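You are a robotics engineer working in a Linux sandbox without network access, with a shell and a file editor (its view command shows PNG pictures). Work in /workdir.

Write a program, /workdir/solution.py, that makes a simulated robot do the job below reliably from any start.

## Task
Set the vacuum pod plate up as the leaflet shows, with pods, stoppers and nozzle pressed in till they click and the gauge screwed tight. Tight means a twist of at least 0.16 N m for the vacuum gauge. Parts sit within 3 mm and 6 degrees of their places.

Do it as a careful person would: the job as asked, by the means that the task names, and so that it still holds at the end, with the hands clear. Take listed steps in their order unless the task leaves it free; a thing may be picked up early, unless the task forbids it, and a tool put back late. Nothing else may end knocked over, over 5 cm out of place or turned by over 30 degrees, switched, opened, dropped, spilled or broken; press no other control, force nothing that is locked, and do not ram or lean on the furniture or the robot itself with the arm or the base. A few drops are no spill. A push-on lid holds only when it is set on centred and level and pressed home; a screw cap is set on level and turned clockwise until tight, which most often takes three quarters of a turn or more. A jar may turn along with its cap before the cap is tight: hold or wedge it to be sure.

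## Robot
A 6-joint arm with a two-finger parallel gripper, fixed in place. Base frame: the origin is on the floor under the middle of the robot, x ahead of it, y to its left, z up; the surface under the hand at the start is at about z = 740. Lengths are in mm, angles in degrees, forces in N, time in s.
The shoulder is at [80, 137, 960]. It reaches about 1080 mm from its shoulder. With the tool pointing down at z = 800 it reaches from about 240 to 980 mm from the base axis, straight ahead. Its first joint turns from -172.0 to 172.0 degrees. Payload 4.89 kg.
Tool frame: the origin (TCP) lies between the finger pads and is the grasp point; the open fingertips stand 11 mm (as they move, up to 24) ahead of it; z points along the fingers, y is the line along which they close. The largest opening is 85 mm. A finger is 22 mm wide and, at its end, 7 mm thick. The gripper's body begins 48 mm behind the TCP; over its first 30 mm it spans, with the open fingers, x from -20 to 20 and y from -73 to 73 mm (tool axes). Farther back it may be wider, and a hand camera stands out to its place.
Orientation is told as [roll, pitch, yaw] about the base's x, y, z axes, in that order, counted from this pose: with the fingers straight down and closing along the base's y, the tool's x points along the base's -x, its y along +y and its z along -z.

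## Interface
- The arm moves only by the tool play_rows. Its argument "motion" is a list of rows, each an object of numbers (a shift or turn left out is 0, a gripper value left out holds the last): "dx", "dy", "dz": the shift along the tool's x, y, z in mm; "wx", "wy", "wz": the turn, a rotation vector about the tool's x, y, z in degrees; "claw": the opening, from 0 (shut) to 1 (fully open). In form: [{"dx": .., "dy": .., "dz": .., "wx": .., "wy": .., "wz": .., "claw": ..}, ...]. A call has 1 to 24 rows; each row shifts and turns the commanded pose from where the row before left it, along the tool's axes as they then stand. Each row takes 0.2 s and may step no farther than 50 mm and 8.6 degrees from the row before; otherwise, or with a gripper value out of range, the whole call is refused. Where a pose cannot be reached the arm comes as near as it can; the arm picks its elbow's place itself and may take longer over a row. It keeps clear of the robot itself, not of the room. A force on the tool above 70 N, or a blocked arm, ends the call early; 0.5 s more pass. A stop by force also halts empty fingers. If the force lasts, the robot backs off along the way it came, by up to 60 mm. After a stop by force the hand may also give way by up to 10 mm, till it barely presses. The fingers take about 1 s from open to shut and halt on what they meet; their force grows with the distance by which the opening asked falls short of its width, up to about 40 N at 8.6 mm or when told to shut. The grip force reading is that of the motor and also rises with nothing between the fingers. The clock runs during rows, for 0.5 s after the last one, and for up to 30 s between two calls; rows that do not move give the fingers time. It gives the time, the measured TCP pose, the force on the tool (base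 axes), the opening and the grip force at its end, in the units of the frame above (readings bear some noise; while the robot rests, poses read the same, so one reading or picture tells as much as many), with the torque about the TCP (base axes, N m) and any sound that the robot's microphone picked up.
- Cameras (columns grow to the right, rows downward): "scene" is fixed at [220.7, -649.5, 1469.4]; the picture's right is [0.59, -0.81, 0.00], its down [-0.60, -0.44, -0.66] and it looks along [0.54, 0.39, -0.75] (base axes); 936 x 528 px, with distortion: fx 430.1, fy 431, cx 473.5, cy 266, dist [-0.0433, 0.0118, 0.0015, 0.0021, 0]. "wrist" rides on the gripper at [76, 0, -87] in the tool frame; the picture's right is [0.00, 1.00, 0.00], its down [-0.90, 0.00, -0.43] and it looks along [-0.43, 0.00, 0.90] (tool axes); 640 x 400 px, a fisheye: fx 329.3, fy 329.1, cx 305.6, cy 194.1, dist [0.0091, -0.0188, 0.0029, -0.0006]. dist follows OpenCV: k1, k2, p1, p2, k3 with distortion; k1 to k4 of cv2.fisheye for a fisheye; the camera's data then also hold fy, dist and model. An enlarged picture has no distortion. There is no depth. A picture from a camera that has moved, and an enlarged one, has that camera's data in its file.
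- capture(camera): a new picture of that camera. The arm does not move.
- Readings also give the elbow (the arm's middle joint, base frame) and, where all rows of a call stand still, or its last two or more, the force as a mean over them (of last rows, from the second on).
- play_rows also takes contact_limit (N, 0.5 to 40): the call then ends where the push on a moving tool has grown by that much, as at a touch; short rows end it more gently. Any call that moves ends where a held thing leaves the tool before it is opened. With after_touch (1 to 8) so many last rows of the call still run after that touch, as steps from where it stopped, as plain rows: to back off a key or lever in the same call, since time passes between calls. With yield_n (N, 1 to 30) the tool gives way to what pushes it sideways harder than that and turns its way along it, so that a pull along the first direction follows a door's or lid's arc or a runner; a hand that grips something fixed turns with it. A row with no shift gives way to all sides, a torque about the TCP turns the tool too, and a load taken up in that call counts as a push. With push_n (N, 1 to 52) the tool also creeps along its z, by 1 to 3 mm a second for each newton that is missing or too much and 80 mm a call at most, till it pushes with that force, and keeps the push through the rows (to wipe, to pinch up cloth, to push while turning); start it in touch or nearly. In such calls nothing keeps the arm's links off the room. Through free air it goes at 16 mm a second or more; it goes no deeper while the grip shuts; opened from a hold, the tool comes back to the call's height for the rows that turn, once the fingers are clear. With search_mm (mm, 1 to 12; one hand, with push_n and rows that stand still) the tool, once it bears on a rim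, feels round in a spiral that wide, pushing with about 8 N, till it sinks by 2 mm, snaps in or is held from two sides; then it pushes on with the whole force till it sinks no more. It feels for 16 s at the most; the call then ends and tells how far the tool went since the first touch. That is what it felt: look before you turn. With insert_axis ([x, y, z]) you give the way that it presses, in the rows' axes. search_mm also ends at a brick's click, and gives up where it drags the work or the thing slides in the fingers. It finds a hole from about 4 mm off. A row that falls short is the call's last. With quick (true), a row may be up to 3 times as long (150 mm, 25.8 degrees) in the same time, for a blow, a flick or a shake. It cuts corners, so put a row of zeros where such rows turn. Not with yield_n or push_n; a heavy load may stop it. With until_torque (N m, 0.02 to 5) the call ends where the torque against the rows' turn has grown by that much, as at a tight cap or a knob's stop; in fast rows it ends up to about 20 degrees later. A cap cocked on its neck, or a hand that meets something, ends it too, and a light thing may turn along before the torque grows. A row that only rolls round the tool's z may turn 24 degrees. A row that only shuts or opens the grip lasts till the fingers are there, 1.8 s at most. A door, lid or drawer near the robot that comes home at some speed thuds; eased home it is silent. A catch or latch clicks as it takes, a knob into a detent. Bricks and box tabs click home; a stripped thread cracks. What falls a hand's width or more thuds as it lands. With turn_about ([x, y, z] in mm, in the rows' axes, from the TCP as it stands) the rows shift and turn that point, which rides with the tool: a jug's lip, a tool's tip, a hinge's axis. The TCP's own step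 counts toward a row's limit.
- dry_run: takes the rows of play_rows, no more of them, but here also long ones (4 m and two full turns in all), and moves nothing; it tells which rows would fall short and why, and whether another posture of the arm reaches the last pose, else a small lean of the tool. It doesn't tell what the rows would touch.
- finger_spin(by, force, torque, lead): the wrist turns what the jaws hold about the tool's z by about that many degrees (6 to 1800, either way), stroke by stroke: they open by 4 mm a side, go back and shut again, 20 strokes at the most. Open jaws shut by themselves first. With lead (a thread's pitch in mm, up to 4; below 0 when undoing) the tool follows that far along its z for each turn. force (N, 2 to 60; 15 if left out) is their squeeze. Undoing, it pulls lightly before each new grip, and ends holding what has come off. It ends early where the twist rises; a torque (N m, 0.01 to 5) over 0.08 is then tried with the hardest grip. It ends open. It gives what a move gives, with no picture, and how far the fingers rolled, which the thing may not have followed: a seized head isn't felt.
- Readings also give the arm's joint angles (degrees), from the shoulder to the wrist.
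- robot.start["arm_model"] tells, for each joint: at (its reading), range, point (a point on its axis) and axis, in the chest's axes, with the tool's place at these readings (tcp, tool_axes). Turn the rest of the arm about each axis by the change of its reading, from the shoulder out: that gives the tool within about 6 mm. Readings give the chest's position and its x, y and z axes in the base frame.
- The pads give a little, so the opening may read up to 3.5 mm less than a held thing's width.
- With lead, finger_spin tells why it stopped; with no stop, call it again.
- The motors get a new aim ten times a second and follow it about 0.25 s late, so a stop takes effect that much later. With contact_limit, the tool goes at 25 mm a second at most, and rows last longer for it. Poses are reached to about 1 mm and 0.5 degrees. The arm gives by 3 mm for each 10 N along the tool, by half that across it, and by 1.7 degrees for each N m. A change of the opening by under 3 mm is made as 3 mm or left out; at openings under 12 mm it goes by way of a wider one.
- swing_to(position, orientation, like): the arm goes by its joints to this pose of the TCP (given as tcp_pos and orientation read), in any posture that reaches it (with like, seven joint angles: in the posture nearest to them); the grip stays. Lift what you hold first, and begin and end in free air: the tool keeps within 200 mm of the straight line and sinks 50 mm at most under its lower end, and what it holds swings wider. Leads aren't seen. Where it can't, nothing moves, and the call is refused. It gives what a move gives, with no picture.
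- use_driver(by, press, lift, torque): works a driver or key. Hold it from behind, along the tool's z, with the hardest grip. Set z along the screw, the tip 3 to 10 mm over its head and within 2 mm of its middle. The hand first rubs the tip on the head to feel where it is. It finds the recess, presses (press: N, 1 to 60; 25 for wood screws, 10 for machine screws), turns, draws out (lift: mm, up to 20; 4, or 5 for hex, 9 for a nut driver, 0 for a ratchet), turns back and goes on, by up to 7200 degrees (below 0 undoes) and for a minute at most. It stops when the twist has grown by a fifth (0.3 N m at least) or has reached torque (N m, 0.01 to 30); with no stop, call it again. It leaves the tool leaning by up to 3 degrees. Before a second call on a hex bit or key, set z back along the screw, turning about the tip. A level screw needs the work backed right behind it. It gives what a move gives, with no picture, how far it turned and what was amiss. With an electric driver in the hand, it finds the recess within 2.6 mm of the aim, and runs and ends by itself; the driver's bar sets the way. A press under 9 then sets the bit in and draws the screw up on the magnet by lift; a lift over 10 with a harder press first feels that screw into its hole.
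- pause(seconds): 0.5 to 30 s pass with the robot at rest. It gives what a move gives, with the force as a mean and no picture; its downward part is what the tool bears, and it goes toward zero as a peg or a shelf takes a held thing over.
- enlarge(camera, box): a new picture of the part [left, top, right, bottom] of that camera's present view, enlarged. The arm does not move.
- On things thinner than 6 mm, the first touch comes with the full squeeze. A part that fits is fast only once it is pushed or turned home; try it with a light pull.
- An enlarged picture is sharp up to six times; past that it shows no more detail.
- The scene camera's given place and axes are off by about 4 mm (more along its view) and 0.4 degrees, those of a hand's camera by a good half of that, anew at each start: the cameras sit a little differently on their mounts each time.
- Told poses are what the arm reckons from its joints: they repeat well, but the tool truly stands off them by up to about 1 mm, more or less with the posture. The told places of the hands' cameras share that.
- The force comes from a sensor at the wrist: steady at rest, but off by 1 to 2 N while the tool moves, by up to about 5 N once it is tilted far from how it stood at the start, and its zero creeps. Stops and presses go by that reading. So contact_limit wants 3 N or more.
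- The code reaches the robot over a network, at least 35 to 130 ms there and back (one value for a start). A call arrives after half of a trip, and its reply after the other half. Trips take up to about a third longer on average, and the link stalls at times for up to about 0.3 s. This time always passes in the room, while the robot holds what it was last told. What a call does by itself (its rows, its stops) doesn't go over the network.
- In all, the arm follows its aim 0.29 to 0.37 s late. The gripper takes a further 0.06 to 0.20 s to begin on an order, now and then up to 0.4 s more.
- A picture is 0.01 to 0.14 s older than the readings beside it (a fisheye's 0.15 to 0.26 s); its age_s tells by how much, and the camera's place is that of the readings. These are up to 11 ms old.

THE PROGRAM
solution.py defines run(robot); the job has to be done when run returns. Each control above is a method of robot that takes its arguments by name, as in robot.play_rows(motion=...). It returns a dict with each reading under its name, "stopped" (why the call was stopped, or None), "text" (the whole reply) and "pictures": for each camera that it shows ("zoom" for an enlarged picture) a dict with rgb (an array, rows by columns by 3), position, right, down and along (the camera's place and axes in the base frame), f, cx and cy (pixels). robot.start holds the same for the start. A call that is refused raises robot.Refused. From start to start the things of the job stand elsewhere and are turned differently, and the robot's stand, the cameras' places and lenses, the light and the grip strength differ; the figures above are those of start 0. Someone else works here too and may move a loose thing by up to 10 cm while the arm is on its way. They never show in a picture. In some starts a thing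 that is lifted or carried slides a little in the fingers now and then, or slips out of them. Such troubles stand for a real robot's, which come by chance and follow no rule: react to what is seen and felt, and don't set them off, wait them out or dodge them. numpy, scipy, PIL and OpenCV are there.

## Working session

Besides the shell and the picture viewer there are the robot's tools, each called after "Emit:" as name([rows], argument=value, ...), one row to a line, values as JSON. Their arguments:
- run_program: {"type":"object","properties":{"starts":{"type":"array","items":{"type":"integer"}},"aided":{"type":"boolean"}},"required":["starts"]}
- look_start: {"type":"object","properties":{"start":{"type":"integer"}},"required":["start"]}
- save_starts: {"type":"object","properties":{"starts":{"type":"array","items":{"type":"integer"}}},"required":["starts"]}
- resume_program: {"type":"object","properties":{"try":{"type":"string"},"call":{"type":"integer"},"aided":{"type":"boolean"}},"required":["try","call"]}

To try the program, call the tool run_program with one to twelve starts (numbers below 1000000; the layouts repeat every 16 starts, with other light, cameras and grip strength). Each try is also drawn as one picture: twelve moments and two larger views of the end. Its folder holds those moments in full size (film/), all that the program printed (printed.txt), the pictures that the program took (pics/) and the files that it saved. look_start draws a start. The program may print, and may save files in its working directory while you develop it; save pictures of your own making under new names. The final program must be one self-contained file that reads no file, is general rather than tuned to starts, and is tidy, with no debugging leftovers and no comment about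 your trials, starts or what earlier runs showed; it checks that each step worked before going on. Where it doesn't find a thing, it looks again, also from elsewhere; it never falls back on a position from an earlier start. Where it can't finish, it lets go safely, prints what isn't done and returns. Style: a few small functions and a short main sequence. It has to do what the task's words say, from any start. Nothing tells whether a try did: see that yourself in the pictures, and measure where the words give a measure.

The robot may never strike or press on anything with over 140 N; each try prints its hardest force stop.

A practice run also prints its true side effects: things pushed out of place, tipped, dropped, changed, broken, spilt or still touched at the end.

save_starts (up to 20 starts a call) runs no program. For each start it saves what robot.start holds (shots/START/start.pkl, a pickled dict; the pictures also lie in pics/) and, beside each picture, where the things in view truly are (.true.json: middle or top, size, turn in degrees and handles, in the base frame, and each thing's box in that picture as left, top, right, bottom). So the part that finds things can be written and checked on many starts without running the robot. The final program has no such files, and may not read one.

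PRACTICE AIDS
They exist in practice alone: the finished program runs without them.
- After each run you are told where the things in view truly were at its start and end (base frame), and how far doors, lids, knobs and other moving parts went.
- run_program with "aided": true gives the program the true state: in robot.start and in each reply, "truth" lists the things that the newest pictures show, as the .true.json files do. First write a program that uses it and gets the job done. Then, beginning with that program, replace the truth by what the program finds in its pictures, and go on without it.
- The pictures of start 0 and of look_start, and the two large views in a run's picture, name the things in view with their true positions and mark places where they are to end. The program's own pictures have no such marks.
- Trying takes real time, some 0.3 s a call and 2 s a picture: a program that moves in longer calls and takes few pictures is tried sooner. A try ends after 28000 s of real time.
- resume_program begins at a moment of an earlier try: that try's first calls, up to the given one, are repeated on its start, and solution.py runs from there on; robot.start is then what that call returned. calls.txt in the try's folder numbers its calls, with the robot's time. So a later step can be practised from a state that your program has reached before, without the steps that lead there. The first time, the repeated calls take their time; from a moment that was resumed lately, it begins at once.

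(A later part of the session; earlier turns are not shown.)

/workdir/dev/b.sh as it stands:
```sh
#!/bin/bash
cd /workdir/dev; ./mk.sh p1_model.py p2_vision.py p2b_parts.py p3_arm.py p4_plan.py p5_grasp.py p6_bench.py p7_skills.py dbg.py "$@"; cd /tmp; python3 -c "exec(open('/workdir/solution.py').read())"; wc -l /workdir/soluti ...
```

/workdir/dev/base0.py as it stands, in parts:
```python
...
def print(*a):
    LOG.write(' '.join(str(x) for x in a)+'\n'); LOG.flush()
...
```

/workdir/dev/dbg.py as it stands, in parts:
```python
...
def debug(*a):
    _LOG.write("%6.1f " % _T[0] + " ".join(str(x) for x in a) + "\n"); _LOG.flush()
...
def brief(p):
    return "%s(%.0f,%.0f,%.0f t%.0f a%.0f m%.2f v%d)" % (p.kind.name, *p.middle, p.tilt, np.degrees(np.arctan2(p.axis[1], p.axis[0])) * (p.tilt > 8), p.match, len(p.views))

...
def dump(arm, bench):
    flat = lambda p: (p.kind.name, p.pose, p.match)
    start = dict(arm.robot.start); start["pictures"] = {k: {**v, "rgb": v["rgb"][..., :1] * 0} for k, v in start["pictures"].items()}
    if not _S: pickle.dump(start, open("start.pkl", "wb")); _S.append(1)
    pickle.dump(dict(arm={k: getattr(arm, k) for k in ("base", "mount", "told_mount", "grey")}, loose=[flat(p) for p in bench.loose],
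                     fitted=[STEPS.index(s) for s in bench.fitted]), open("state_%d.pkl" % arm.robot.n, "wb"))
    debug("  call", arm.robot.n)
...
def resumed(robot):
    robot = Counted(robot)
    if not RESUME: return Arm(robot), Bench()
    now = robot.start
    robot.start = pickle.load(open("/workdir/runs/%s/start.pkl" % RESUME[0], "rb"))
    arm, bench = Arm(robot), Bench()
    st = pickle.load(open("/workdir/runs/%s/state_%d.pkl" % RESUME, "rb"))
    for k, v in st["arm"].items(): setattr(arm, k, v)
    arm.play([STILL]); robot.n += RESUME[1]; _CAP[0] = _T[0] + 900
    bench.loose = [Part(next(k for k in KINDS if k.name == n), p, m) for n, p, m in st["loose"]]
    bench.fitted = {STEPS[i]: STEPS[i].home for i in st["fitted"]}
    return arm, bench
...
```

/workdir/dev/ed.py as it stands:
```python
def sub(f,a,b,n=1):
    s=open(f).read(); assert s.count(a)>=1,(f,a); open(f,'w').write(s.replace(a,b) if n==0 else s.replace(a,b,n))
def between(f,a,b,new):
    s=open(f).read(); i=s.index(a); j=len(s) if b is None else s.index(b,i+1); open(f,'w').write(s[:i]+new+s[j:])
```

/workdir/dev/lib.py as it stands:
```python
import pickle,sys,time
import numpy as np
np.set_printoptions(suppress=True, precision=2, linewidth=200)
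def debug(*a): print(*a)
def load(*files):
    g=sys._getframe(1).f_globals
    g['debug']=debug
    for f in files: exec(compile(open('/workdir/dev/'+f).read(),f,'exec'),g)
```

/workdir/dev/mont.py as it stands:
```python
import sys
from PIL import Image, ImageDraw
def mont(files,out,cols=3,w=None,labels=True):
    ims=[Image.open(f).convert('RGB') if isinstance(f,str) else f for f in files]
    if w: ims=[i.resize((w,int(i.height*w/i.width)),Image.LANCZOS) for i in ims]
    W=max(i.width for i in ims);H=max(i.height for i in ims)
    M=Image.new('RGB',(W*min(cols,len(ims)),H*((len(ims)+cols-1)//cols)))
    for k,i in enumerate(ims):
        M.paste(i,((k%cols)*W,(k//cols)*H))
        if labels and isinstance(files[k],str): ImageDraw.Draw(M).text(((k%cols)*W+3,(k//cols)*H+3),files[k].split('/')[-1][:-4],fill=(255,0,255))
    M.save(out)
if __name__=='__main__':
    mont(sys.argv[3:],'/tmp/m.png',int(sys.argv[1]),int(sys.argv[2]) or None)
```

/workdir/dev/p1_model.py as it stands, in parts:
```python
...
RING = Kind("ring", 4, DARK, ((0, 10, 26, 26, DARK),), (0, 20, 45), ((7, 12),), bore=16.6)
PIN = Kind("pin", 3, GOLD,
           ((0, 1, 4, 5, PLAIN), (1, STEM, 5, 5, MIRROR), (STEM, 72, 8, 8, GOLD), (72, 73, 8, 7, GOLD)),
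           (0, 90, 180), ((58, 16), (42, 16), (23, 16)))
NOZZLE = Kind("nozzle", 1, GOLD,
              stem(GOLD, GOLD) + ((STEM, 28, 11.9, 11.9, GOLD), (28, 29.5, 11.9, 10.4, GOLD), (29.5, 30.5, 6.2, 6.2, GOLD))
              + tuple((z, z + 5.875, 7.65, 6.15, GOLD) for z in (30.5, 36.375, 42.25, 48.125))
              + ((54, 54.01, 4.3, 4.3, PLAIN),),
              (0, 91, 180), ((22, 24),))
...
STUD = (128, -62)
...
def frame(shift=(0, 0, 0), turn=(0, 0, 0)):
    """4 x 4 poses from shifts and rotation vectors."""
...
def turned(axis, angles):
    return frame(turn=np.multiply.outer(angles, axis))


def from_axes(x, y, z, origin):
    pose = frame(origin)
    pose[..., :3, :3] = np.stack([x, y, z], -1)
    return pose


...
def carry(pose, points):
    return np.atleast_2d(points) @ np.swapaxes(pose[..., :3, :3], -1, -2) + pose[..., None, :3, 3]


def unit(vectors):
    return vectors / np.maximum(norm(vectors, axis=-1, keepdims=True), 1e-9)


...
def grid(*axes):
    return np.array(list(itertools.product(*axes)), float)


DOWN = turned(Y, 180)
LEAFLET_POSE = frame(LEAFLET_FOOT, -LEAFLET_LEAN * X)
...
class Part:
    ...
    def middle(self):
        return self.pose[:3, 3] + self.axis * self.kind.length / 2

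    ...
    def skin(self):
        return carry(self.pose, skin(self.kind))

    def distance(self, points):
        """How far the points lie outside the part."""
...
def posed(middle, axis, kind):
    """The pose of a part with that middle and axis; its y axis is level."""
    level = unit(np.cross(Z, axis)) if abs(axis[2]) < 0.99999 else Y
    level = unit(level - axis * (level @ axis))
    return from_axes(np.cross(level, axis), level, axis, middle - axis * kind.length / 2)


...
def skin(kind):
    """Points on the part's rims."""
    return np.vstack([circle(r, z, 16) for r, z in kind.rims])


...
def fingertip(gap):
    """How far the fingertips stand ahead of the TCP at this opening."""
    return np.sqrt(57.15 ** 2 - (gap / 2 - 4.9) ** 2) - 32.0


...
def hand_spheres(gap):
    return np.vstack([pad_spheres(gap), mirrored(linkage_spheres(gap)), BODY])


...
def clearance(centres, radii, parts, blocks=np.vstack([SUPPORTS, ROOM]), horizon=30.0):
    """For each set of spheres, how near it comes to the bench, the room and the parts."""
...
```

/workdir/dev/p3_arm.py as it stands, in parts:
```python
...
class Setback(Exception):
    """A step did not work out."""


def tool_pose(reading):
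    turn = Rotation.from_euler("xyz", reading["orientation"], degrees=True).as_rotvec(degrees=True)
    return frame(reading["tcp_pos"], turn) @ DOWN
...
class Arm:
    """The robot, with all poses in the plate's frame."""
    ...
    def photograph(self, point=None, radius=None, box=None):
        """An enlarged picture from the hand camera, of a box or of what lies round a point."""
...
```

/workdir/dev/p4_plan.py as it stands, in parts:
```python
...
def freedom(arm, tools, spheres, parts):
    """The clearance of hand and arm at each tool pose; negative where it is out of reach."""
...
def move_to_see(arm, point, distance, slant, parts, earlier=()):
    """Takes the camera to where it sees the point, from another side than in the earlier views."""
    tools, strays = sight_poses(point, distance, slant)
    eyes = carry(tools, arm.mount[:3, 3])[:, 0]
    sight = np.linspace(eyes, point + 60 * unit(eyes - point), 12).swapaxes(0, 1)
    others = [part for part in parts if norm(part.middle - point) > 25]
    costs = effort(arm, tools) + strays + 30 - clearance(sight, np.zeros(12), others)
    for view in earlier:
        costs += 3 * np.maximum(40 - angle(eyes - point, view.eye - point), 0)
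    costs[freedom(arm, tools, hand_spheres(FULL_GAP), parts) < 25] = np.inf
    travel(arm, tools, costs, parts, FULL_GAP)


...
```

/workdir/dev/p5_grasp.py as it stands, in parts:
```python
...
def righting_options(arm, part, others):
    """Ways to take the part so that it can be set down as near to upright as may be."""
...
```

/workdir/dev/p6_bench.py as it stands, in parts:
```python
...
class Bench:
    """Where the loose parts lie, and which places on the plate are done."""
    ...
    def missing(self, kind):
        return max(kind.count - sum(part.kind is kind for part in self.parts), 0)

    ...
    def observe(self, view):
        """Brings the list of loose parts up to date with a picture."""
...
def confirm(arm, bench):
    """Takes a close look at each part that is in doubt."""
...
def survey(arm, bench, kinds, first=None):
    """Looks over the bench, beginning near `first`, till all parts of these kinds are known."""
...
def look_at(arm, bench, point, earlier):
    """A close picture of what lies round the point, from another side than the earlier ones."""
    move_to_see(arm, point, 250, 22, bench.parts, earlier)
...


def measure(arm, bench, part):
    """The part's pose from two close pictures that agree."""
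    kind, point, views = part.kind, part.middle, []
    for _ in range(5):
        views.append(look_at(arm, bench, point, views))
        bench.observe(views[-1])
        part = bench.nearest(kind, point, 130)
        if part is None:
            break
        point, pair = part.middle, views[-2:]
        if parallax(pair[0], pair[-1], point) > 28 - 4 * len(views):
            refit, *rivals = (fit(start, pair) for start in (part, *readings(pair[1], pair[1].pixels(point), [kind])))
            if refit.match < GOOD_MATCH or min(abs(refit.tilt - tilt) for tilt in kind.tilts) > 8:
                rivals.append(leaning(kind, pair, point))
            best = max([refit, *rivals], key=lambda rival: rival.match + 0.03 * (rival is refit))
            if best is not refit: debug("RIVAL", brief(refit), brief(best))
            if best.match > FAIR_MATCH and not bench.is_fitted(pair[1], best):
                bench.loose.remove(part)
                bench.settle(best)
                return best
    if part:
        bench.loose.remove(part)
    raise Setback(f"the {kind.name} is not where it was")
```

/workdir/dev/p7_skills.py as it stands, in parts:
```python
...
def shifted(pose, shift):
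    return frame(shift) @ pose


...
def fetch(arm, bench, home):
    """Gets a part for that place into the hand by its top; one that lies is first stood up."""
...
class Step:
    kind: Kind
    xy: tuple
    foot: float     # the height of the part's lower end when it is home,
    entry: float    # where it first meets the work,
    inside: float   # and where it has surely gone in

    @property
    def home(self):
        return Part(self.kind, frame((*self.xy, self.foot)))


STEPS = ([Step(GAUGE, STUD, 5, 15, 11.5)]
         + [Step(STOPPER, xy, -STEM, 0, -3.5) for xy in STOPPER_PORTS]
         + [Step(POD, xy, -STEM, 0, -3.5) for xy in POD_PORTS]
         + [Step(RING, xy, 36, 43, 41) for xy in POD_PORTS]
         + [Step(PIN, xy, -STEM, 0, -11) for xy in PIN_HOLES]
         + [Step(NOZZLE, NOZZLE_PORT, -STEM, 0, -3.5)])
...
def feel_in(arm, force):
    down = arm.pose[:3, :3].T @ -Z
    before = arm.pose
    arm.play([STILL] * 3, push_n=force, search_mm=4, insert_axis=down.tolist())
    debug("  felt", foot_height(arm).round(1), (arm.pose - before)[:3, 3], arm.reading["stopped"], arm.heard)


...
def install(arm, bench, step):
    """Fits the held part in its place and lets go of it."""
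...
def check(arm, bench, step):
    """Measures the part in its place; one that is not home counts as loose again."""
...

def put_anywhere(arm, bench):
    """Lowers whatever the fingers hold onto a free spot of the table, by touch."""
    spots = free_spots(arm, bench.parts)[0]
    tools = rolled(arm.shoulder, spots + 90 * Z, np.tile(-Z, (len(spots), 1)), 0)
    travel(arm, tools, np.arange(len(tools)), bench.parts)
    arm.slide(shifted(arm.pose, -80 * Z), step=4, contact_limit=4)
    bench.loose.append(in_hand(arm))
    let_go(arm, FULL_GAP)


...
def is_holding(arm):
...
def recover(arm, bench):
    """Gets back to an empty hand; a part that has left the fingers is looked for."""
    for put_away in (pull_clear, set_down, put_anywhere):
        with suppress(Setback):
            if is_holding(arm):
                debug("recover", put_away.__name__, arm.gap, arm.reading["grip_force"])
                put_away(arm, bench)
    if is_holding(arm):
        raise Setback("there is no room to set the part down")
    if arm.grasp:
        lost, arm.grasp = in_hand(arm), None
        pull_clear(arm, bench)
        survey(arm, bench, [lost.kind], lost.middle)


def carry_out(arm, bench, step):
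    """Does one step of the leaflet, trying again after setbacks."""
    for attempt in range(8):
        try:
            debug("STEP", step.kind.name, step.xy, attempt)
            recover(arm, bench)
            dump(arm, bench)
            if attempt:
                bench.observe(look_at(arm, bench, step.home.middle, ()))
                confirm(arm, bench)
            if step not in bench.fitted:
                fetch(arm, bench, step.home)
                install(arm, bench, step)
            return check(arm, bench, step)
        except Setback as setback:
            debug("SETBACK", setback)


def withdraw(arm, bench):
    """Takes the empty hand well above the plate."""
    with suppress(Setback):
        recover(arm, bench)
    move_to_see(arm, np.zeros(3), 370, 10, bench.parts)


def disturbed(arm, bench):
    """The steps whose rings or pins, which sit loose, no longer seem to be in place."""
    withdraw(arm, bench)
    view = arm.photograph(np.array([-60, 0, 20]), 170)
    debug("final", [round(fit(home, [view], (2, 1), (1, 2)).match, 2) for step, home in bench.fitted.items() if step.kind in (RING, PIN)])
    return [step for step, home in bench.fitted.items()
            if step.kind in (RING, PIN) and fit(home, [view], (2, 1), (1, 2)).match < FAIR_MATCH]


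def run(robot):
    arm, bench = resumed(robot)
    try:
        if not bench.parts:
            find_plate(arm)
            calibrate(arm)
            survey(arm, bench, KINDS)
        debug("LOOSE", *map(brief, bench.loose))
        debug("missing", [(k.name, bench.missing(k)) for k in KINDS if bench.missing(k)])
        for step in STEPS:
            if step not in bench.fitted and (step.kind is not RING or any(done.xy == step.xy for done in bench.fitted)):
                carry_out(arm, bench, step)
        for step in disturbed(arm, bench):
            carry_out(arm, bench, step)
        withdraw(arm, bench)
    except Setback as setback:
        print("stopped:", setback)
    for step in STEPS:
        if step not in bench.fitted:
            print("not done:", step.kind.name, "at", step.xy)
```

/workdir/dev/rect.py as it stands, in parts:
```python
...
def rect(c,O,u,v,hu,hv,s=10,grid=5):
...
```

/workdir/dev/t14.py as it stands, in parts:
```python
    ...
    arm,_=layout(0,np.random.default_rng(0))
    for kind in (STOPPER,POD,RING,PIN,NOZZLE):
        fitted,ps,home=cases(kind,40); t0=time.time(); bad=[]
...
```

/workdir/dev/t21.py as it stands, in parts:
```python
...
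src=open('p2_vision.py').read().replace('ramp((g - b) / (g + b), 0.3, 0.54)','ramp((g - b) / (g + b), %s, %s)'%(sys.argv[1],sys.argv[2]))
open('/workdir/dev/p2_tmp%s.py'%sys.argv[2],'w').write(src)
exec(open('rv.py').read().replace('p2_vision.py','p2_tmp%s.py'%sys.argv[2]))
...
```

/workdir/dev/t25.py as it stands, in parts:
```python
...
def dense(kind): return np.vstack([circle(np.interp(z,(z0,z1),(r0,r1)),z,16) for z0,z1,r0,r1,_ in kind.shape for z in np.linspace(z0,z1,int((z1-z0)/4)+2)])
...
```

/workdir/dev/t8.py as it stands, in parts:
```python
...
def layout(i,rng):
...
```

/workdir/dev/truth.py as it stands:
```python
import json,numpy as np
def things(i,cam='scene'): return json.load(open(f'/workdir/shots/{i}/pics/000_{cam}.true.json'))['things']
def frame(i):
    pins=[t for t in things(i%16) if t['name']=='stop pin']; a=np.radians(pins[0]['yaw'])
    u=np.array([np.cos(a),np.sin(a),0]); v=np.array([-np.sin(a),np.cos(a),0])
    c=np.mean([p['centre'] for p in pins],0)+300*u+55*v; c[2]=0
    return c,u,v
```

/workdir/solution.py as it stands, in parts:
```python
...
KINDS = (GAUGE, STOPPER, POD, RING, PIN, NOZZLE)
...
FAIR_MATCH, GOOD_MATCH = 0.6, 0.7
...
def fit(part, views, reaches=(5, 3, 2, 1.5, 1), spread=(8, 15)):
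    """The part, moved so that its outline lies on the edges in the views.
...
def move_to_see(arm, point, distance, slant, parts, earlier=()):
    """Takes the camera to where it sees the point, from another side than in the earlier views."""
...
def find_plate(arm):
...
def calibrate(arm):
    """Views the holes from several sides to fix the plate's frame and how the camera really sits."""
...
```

```bash
cd /workdir/runs; for x in "27 470 500" "27 950 1000" "28 350 400" "35 795 890"; do set -- $x; echo == $1; awk -v a=$2 -v b=$3 '$1>=a && $1<=b' 018_start$1/log.txt | cut -c1-200; done
```

```text
== 27
 474.9   grip -0.1 0.0 30.5 [-0.7, -0.6, -0.1]
 478.1 SETBACK the fingers did not get hold of the pod
 478.1 STEP pod (-95, 25) 1
 478.1   call 193
 480.4 observed
 484.7 observed nozzle(350,60,-18 t91 a2 m0.80 v2)
 489.7 observed pod(-285,-115,3 t180 a4 m0.87 v1) pod(-386,-140,0 t1 a-0 m0.88 v2) pin(-300,-55,11 t1 a-0 m0.89 v2) pin(-361,-55,11 t1 a-0 m0.83 v2) pin(-241,-55,11 t0 a-0 m0.88 v2)
 498.1 observed pod(-386,-141,0 t1 a-0 m0.88 v2) pod(-286,-114,-0 t180 a45 m0.83 v2) pin(-361,-55,11 t0 a-0 m0.87 v2) pin(-241,-55,11 t1 a-0 m0.89 v2) pin(-300,-54,12 t1 a-0 m0.85 v2)
== 27
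 950.0   check 0.93 [-0.01  0.26 -0.5 ] 1.9 0.97
 955.4   grip 0.0 12.0 40.7 [-0.4, -0.6, 0.3]
 959.7 SETBACK the arm stopped on its way (stopped in row 6: the held thing left the tool; the commanded pose is now the measured one)
 959.7 STEP ring (-95, -60) 1
 970.1 observed ring(364,-53,-24 t2 a0 m0.85 v2) ring(185,-116,-27 t6 a0 m0.77 v1)
 977.4 observed ring(184,-116,-24 t1 a-0 m0.79 v2)
 977.4   call 473
 982.2 observed pin(-241,-55,12 t1 a-0 m0.82 v2) pin(-301,-55,11 t1 a-0 m0.73 v2)
 991.1 observed ring(184,-116,-24 t2 a-0 m0.79 v2)
 995.1 observed ring(184,-116,-23 t2 a-0 m0.78 v2)
== 28
 350.3 pick pod(-293,-140,-1 t0 a-0 m0.86 v2) slant 0 52 cost 2.5 tool [-0.    0.01 -1.  ] y [-0.17  0.98  0.01]
 351.2   check 0.86 [ 0.46 -0.11  0.15] 0.2 1.0
 357.5   grip -0.3 51.6 35.6 [0.5, 0.2, -0.1]
 361.8 SETBACK the arm stopped on its way (stopped in row 6: the held thing left the tool; the commanded pose is now the measured one)
 361.8 STEP pod (-95, 25) 1
 372.0 observed pod(-187,-198,-18 t82 a-1 m0.85 v1) pin(-301,-55,12 t0 a-0 m0.85 v2) pin(-240,-55,12 t0 a-0 m0.88 v2)
 380.3 observed pin(-240,-54,11 t0 a-0 m0.83 v2) pin(-300,-54,10 t0 a-0 m0.81 v2)
 380.3 leaning? gauge(-147,2,-12 t8 a120 m0.21 v2)
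 390.3 observed pod(-187,-197,-15 t82 a-1 m0.83 v2)
 390.3   call 140
 397.6 observed
== 35
 799.8   grip -0.5 16.1 30.6 [-0.1, 0.0, 0.7]
 803.7 SETBACK the arm stopped on its way (stopped in row 4: the held thing left the tool; the commanded pose is now the measured one)
 803.7 STEP pin (-143, -18) 1
 812.7 observed pin(-298,-23,-8 t96 a43 m0.85 v1)
 820.1 observed pin(-298,-23,-3 t88 a43 m0.84 v2)
 820.1   call 432
 823.2 observed pin(-297,-23,-4 t88 a42 m0.86 v2)
 831.6 observed pin(-297,-23,-2 t90 a43 m0.89 v2)
 836.9 observed pin(-297,-24,-2 t93 a43 m0.89 v2)
 847.2 pick pin(-297,-24,-2 t93 a43 m0.89 v2) slant 50 16 cost 20.2 tool [-0.49 -0.46 -0.74] y [ 0.69 -0.73  0.  ]
 848.0   check 0.91 [ 0.05  0.59 -0.66] 2.8 1.0
 853.3   grip 0.3 16.1 30.3 [-1.8, 1.5, 0.5]
 855.7   in hand 0.93 10 edge 0.82 1.0 [3.82 0.15 8.69] [-0.   15.88 -0.  ] gap 16.1
 859.4   in hand 0.91 1 edge 1.0 1.0 [-0.12 -0.09  0.84] [0.07 0.05 0.04] gap 16.1
 862.6   set down [-160.16 -229.26   -2.97] 0 dz -2.4 None [1.4, -0.6, -0.5]
 866.7 observed pin(-132,-206,-31 t76 a-140 m0.89 v1)
 870.3 observed pin(-144,-216,-28 t93 a42 m0.79 v2)
 870.3 RIVAL pin(-158,-227,-6 t5 a0 m0.22 v2) pin(-144,-216,-28 t95 a42 m0.82 v2)
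 877.4 pick pin(-144,-216,-28 t95 a42 m0.82 v2) slant 50 16 cost 20.8 tool [-0.52 -0.47 -0.71] y [-0.66  0.75  0.  ]
 878.2   check 0.82 [-0.16  0.12 -0.36] 0.2 1.0
 883.5   grip -0.0 16.1 30.8 [-1.6, 1.4, 0.8]
 885.9   in hand 0.9 1 edge 0.92 0.92 [-3.26  0.24  2.  ] [-0.14 -3.04  0.17] gap 15.6
```

```bash
cd /workdir/dev; OMP_NUM_THREADS=1 timeout 560 python3 t14.py
```

```text
stopper 0 / 40 0.3s
pod 0 / 40 1.2s
ring 6 / 40 (55,30 t0) (-48,-21 t0) (69,22 t0) (64,-66 t0) (51,-60 t0) (124,-74 t0) 0.6s
pin 12 / 40 (-34,99 t89) (21,-35 t89) (-48,-21 t89) (3,85 t89) (18,-42 t89) (122,-91 t89) (-69,72 t89) (3,-31 t89) (2,57 t89) (113,-82 t89) (88,-54 t89) (-7,-14 t89) 1.4s
nozzle 4 / 40 (-69,-91 t91) (-48,-21 t91) (-35,-14 t91) (-69,72 t91) 0.9s
```

```bash
cd /workdir/dev; cat > t29.py <<'E'
from t25 import *
def pcases(kind,n,seed=0):
    rng=np.random.default_rng(seed); last=max(i for i,s in enumerate(STEPS) if s.kind is kind)
    fitted=[s.home for s in STEPS[:last]]; out=[]
    while len(out)<n:
        tilt=rng.choice({RING:[0],PIN:[90],NOZZLE:[91]}[kind])
        axis=(turned(Z,rng.uniform(0,360))@turned(Y,tilt))[:3,2]
        h=-carry(posed(np.zeros(3),axis,kind),skin(kind))[:,2].min()
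        p=Part(kind,posed(np.array([rng.uniform(-150,150),rng.uniform(-100,100),h]),axis,kind))
        pts=carry(p.pose,dense(kind))
        if all(f.distance(pts).min()>0.05 for f in fitted) and norm(pts[:,:2]-STUD,axis=1).min()>12: out.append(p)
    return fitted,out
def poke(arm,part,others):
    floor=part.skin[:,2].min(); sp=hand_spheres(0)
    yaw,lean,roll=grid(np.arange(0,360,45),(0,20,38),np.arange(0,360,30)).T
    ori=turned(Z,yaw)@turned(Y,lean)@turned(Z,roll)@DOWN@frame(-fingertip(0)*Z)
    ori=ori[(lean>0)|(yaw==0)]
    low=(carry(ori,sp[:,:3])[...,2]-sp[:,3]).min(1); res=[]
    D=carry(part.pose,dense(part.kind))
    for h in np.arange(0,360,15):
        d=turned(Z,h)[:3,0]; side=np.cross(Z,d)
        ext=((part.middle-D)@d)[abs((D-part.middle)@side)<7].max() if part.kind is not RING else 26
        for far in (15,30,50):
            moved=Part(part.kind,shifted(part.pose,far*d))
            pts=np.vstack([D+s*d+Z for s in np.linspace(5,far,4)])
            if clearance(pts[None],np.zeros(len(pts)),others)[0]<-2.5+1e-9 and 0: continue
            if min(o.distance(pts).min() for o in others)<=0: break
            best=-99
            for back in (10,15):
                start=frame(np.c_[np.tile(part.middle[:2]-d[:2]*(ext+back),(len(ori),1)),floor+4-low])@ori
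                room=freedom(arm,start,sp,others+[part])
                for T in (frame(d*(far+back-7)/2)@start,frame(d*(far+back-7))@start): room=np.minimum(room,freedom(arm,T,sp,others))
                room=np.minimum(room,freedom(arm,start@frame(-40*Z),sp,others+[part]))
                best=max(best,room.max())
            if best<=1: break
            if righting_options(arm,moved,others): return 'ok h%d f%d'%(h,far)
            res.append(h)
    return 'moves%d'%len(res)
arm,_=layout(0,np.random.default_rng(0))
for kind in [dict(pin=PIN,nozzle=NOZZLE,ring=RING)[n] for n in sys.argv[1:]]:
    fitted,ps=pcases(kind,40)
    for p in ps:
        if not righting_options(arm,p,fitted): print(kind.name,p.middle.round(),'a%d'%np.degrees(np.arctan2(p.axis[1],p.axis[0])),poke(arm,p,fitted),flush=True)
E
(OMP_NUM_THREADS=1 timeout 550 python3 t29.py nozzle ring > /tmp/q1.txt 2>&1 &); OMP_NUM_THREADS=1 timeout 550 python3 t29.py pin; cat /tmp/q1.txt
```

```text
pin [-35.  99.   8.] a-138 moves3
pin [ 21. -36.   8.] a128 ok h285 f15
pin [-49. -22.   8.] a-146 moves0
pin [ 4. 86.  8.] a-87 moves0
pin [ 18. -42.   8.] a-68 moves4
pin [123. -91.   8.] a146 moves3
pin [-69.  73.   8.] a111 moves3
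pin [  3. -31.   8.] a-42 ok h135 f15
pin [ 2. 58.  8.] a165 ok h165 f50
pin [113. -83.   8.] a152 moves0
pin [ 89. -55.   8.] a116 ok h90 f15
pin [ -7. -14.   8.] a26 moves6
nozzle [-69. -92.  12.] a-130 ok h60 f15
nozzle [-49. -22.  12.] a-146 moves0
nozzle [-36. -14.  12.] a21 moves0
nozzle [-69.  73.  12.] a111 ok h285 f50
ring [56. 30.  5.] a0 moves6
ring [-49. -22.   5.] a0 moves0
ring [70. 23.  5.] a0 moves8
ring [ 64. -67.   5.] a0 moves10
ring [ 52. -61.   5.] a0 moves5
ring [125. -75.   5.] a0 moves0
```

```bash
cd /workdir/dev; cp p1_model.py /tmp/p1.bak; sed -i 's/((58, 16), (42, 16), (23, 16))/((58, 16), (42, 16), (23, 16), (68, 16), (5, 10))/' p1_model.py; sed -i 's/for kind in (STOPPER,POD,RING,PIN,NOZZLE):/for kind in (PIN,):/' t14.py; OMP_NUM_THREADS=1 timeout 560 python3 t14.py
```

```text
pin 7 / 40 (21,-35 t89) (-48,-21 t89) (18,-42 t89) (-69,72 t89) (3,-31 t89) (113,-82 t89) (-7,-14 t89) 1.7s
```

```bash
cd /workdir/dev; cat rect.py | head -30; ls ../shots
```

```text
import numpy as np, cv2, json
from PIL import Image
def load(path):
    c=json.load(open(path[:-4]+'.json')); c={k:(np.array(v) if isinstance(v,list) else v) for k,v in c.items()}
    c['rgb']=np.array(Image.open(path).convert('RGB')); return c
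def proj(c,P):
    q=np.asarray(P,float)-c['position']; x,y,z=q@c['right'],q@c['down'],q@c['along']
    if c.get('model')=='fisheye':
        r=np.hypot(x,y); t=np.arctan2(r,z); k=c['dist']; td=t*(1+k[0]*t**2+k[1]*t**4+k[2]*t**6+k[3]*t**8)
        return np.stack([c['cx']+c['f']*td*x/r,c['cy']+c['fy']*td*y/r],-1)
    x=x/z;y=y/z
    if c.get('model')=='radial':
        k=c['dist']; r2=x*x+y*y; s=1+k[0]*r2+k[1]*r2**2+k[4]*r2**3
        x,y=x*s+2*k[2]*x*y+k[3]*(r2+2*x*x),y*s+k[2]*(r2+2*y*y)+2*k[3]*x*y
    return np.stack([c['cx']+c['f']*x,c['cy']+c.get('fy',c['f'])*y],-1)
def rect(c,O,u,v,hu,hv,s=10,grid=5):
    a=np.arange(-hu*s,hu*s)/s; b=np.arange(-hv*s,hv*s)/s
    P=np.array(O,float)+a[None,:,None]*np.array(u,float)+b[:,None,None]*np.array(v,float)
    m=proj(c,P).astype(np.float32)
    im=cv2.remap(c['rgb'],m[...,0],m[...,1],cv2.INTER_LINEAR)
    if grid:
        o=im.copy()
        for x in range(-int(hu//grid)*grid,int(hu)+1,grid):
            X=int((x+hu)*s); cv2.line(o,(X,0),(X,o.shape[0]),(0,255,0),1); cv2.putText(im,str(x),(X-8,10),0,0.35,(255,255,255))
        for y in range(-int(hv//grid)*grid,int(hv)+1,grid):
            Y=int((y+hv)*s); cv2.line(o,(0,Y),(o.shape[1],Y),(0,255,0),1); cv2.putText(im,str(y),(0,Y+3),0,0.35,(255,255,255))
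        im=cv2.addWeighted(im,.7,o,.3,0)
    return im
def unit(v): v=np.array(v,float); return v/np.linalg.norm(v)
def side(c,O,ax,hu,hv,s=10):
0
1
10
11
12
13
14
15
2
3
4
5
6
7
8
9
```

```bash
cd /workdir/dev; cat > t30.py <<'E'
from lib import *
load('p1_model.py')
import truth, rect, glob
from mont import mont
from PIL import Image
ims=[]
for i in range(16):
    c,u,v=truth.frame(i); P=from_axes(u,v,Z,c+777*Z)@LEAFLET_POSE
    cam=rect.load(f'/workdir/shots/{i}/pics/000_scene.png')
    ims.append(Image.fromarray(rect.rect(cam,carry(P,(0,0,150))[0],P[:3,0],-P[:3,2],230,170,1,0)))
mont(ims,'/tmp/m.png',4)
E
python3 t30.py
```

```text
(no output)
```

View /tmp/m.png

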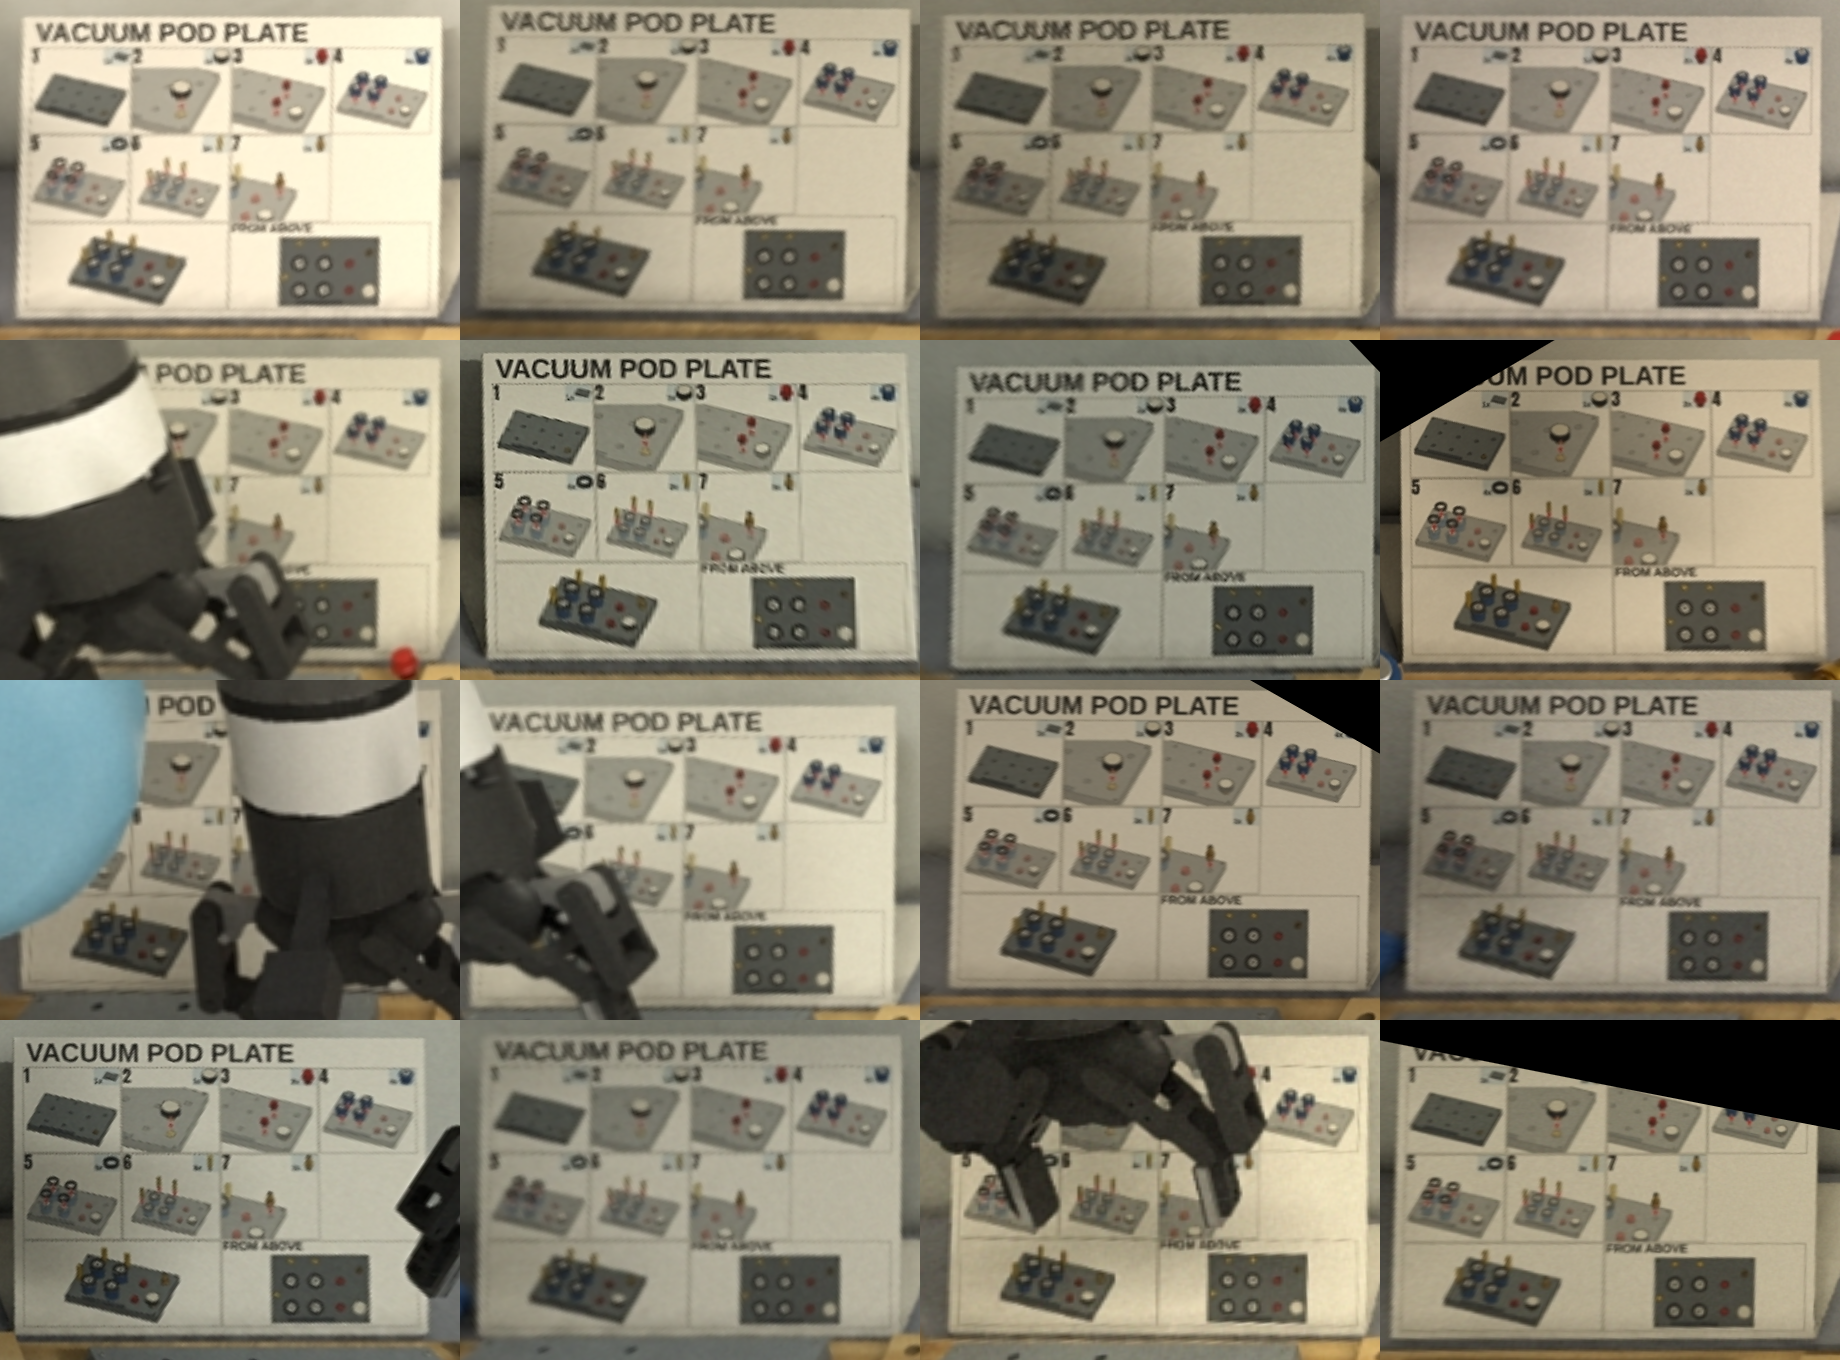

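```bash
cd /workdir/dev; python3 - <<'E'
from ed import *
sub('p3_arm.py','''    """A step did not work out."""
''','''    """A step did not work out."""


TROUBLES = (Setback, ValueError, cv2.error)     # a picture that makes no sense is a setback, too
''')
sub('p6_bench.py','with suppress(Setback):','with suppress(*TROUBLES):',0)
sub('p7_skills.py','''        with suppress(Setback):
            if is_holding(arm):''','''        with suppress(*TROUBLES):
            if is_holding(arm):''')
sub('p7_skills.py','''    inside: float   # and where it has surely gone in
''','''    inside: float   # and where it has surely gone in

    def __str__(self):
        return f"{self.kind.name} at {self.xy}"
''')
between('p7_skills.py','def carry_out(',None,'''def carry_out(arm, bench, step):
    """Does one step of the leaflet and checks it, trying again after setbacks."""
    for attempt in range(8):
        try:
            debug("STEP", step.kind.name, step.xy, attempt)
            recover(arm, bench)
            dump(arm, bench)
            if attempt:
                bench.observe(look_at(arm, bench, step.home.middle, ()))
                confirm(arm, bench)
            if step not in bench.fitted:
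                fetch(arm, bench, step.home)
                install(arm, bench, step)
            return check(arm, bench, step)
        except TROUBLES as trouble:
            print(f"{step}: {trouble}")
            debug("SETBACK", repr(trouble))


def is_ready(bench, step):
    """A ring needs its pod."""
    return step.kind is not RING or any(done.xy == step.xy for done in bench.fitted)


def withdraw(arm, bench):
    """Takes the empty hand well above the plate."""
    with suppress(*TROUBLES):
        recover(arm, bench)
    move_to_see(arm, np.zeros(3), 370, 10, bench.parts)


def disturbed(arm, bench):
    """The steps whose rings or pins, which sit loose, no longer seem to be in place."""
    withdraw(arm, bench)
    view = arm.photograph(np.array([-60, 0, 20]), 170)
    debug("final", [round(fit(home, [view], (2, 1), (1, 2)).match, 2) for step, home in bench.fitted.items() if step.kind in (RING, PIN)])
    return [step for step, home in bench.fitted.items()
            if step.kind in (RING, PIN) and fit(home, [view], (2, 1), (1, 2)).match < FAIR_MATCH]


def run(robot):
    arm, bench = Arm(robot), Bench()
    try:
        find_plate(arm)
        calibrate(arm)
        survey(arm, bench, KINDS)
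        debug("LOOSE", *map(brief, bench.loose))
        debug("missing", [(k.name, bench.missing(k)) for k in KINDS if bench.missing(k)])
        for step in STEPS:
            if is_ready(bench, step):
                carry_out(arm, bench, step)
        for step in disturbed(arm, bench):
            carry_out(arm, bench, step)
        withdraw(arm, bench)
    except TROUBLES as trouble:
        print(f"Stopped: {trouble}")
    undone = [str(step) for step in STEPS if step not in bench.fitted]
    print(f"Not done: {'; '.join(undone)}." if undone else "All parts are fitted and checked.")
''')
sub('p7_skills.py','''    before = arm.pose
''','''    before = arm.pose  # debug
''')
sub('p6_bench.py','''            if best is not refit: debug("RIVAL", brief(refit), brief(best))
''','''            if best is not refit: debug("RIVAL", brief(refit), brief(best))  # debug
''')
sub('p7_skills.py','''def put_anywhere(''','''# ---------------------------------------------------------------- setbacks

def put_anywhere(''')
sub('p7_skills.py','''def carry_out(''','''# ---------------------------------------------------------------- the job

def carry_out(''')
E
cat b.sh mk.sh
cat > final.py <<'E'
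import re,sys
P='p1_model p2_vision p2b_parts p3_arm p4_plan p5_grasp p6_bench p7_skills'.split()
s=''.join(open(f'/workdir/dev/{p}.py').read() for p in P)
if len(sys.argv)>1:
    for a,b in (('arm, bench = Arm(robot), Bench()','arm, bench = resumed(robot)'),
                ('        find_plate(arm)\n        calibrate(arm)\n        survey(arm, bench, KINDS)\n','        if not bench.parts:\n            find_plate(arm)\n            calibrate(arm)\n            survey(arm, bench, KINDS)\n'),
                ('if is_ready(bench, step):','if step not in bench.fitted and is_ready(bench, step):')):
        assert s.count(a)==1,a; s=s.replace(a,b)
    s+=''.join(open('/workdir/dev/'+f).read() for f in sys.argv[1:])
else:
    s=''.join(l for l in s.splitlines(True) if not re.match(r'\s*(debug|keep|dump)\(',l) and not l.rstrip().endswith('# debug'))
    assert not re.search(r'debug|brief|dump|keep\(',s)
compile(s,'s','exec'); open('/workdir/solution.py','w').write(s); print(s.count('\n'),'lines')
E
echo 'cd /workdir/dev; python3 final.py dbg.py "$@"' > b.sh
python3 final.py; python3 -m pyflakes ../solution.py 2>&1 | head; awk 'length>125{print FILENAME":"NR": "length}' ../solution.py
```

```text
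#!/bin/bash
cd /workdir/dev; ./mk.sh p1_model.py p2_vision.py p2b_parts.py p3_arm.py p4_plan.py p5_grasp.py p6_bench.py p7_skills.py dbg.py "$@"; cd /tmp; python3 -c "exec(open('/workdir/solution.py').read())"; wc -l /workdir/solution.py
#!/bin/bash
cd /workdir/dev; cat "$@" > /workdir/solution.py
1638 lines
python3.13: No module named pyflakes
../solution.py:525: 132
../solution.py:547: 136
../solution.py:564: 131
../solution.py:712: 131
../solution.py:873: 128
../solution.py:972: 139
../solution.py:1015: 126
../solution.py:1099: 130
../solution.py:1119: 137
../solution.py:1185: 134
../solution.py:1190: 141
../solution.py:1217: 139
../solution.py:1389: 136
```

```bash
cd /workdir/dev; python3 - <<'E'
from ed import *
sub('p4_plan.py','point + 60 * unit(eyes - point), 12)','point + 60 * unit(eyes - point), 24)')
sub('p4_plan.py','np.zeros(12), others','np.zeros(24), others')
E
awk 'length>120 && !/debug/{print FILENAME":"FNR": "$0}' p[1-7]*.py
```

```text
p1_model.py:68:                                   (49.3, 50, 26, 25.3, BLUE), (50, 55.5, 16.3, 16.3, MIRROR), (55.5, 57, 16.3, 14.8, PLAIN)),
p1_model.py:75:               stem(GOLD, GOLD) + ((STEM, 28, 11.9, 11.9, GOLD), (28, 29.5, 11.9, 10.4, GOLD), (29.5, 30.5, 6.2, 6.2, GOLD))
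p2b_parts.py:50:         (left, top), (right, bottom) = np.int32(np.clip((corners.min(0) - 4, corners.max(0) + 5), slack, self.SIZE - slack))
p2b_parts.py:58:             scores *= np.maximum(mean(self.colours[material], labels == material), 0.001) ** (areas[material] / sum(areas.values()))
p2b_parts.py:80:     sides = np.array([labels[tuple(np.clip(np.int32(pixels * zoom + shift + k * normals + 0.5), 0, 599).T[::-1])] for k in (-1.6, 1.6)])
p2b_parts.py:97:         expected = sum(np.subtract(*np.float32(sides == m))[:, None] * sample(view.colours[m], across) for m in set(sides.ravel()))
p2b_parts.py:117:             misses = np.hstack([np.sum((view.pixels(carry(poses, points)) - seen) * normals, 2) / view.scale(part.middle)
p2b_parts.py:239:             part = max(readings(view, pixel, [kind for kind in KINDS if colour in kind.materials]), key=credit, default=None)
p2b_parts.py:245:         other.kind.colour == part.kind.colour and other.match > part.match and view.covers(other, part.middle) for other in found)]
p4_plan.py:42:         yield [rise(start, height), *rolled(arm.shoulder, np.array(hubs), np.array([-Z, -Z]), rolls), rise(goal, height)]
p4_plan.py:50:         poses = np.concatenate([sweep(arm, a, b) for a, b in zip(stops, stops[1:]) if b is goal or abs(a - b).max() > 1e-3])
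p4_plan.py:63:     camera = frame(point) @ turned(Z, yaws) @ turned(Y, -slants) @ DOWN @ frame(np.outer(shares, -distance * Z)) @ turned(Y, 15)
p4_plan.py:154:         return np.concatenate([(view.pixels(holes) - pixels).ravel() for view, _, holes, pixels in sights] + [v[:6] / 5])
p4_plan.py:162:     arm.grey = arm.grey * np.median(np.vstack([sample(view.rgb, view.pixels(holes[None] - 18 * Y))[0] for view, _, holes, _ in sights]), 0)
p5_grasp.py:43:             pose = frame((fingertip(kind.length) - depth) * Z) @ turned(X, side) @ turned(Z, 90) @ frame(-kind.length / 2 * Z)
p5_grasp.py:78:             room[fine] = np.minimum(room[fine], freedom(arm, poses, open_hand, others if up else all_parts) + 2 * (not back))
p5_grasp.py:127:         tips = from_axes(*jaws[:3, :3].T, met.mean(0) * (1, 1, 0)) @ frame(np.c_[asides, 0 * lift, lift]) @ turned(Y, 180 + leans)
p5_grasp.py:147:             return [(cost + 12 / flattest_rest(grasp)[1] + 0.04 * abs(grasp.slant - tilt), tool, grasp) for cost, tool, grasp in options]
p5_grasp.py:170:     next_room = np.max([freedom(arm, places @ turned(Z, side) @ next_grasp @ turned(Z, roll) @ frame(-50 * Z), BODY, others)
p6_bench.py:31:         return any(part.kind.colour == seen.kind.colour and view.covers(part, seen.middle) for part in self.fitted.values())
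p6_bench.py:41:                 other_view = max(known.views, key=lambda old: parallax(old, view, seen.middle) * old.scale(seen.middle), default=view)
p6_bench.py:46:             in_sight = view.shows(part) > 0.95 and not any(view.covers(other, part.middle) for other in self.besides(part) if is_sure(other))
p6_bench.py:47:             if in_sight and view not in part.views and not (is_sure(part) and fit(part, [view], (2, 1), (1, 2)).match > 0.5):
p6_bench.py:74:         part = min((part for part in bench.loose if not is_sure(part)), key=lambda part: norm(part.middle - arm.pose[:3, 3]), default=None)
p6_bench.py:80:             if part.views and not any(is_sure(other) and part.views[0].covers(other, part.middle) for other in bench.loose):
p7_skills.py:108:     if not any(move_aside(arm, bench, other) for other in sorted(neighbours, key=lambda other: other.distance(part.middle))):
p7_skills.py:123:     part = min(choice, key=lambda part: (not is_sure(part), support_height(part.middle) < 0, norm(part.middle - place) + 3 * part.tilt))
```

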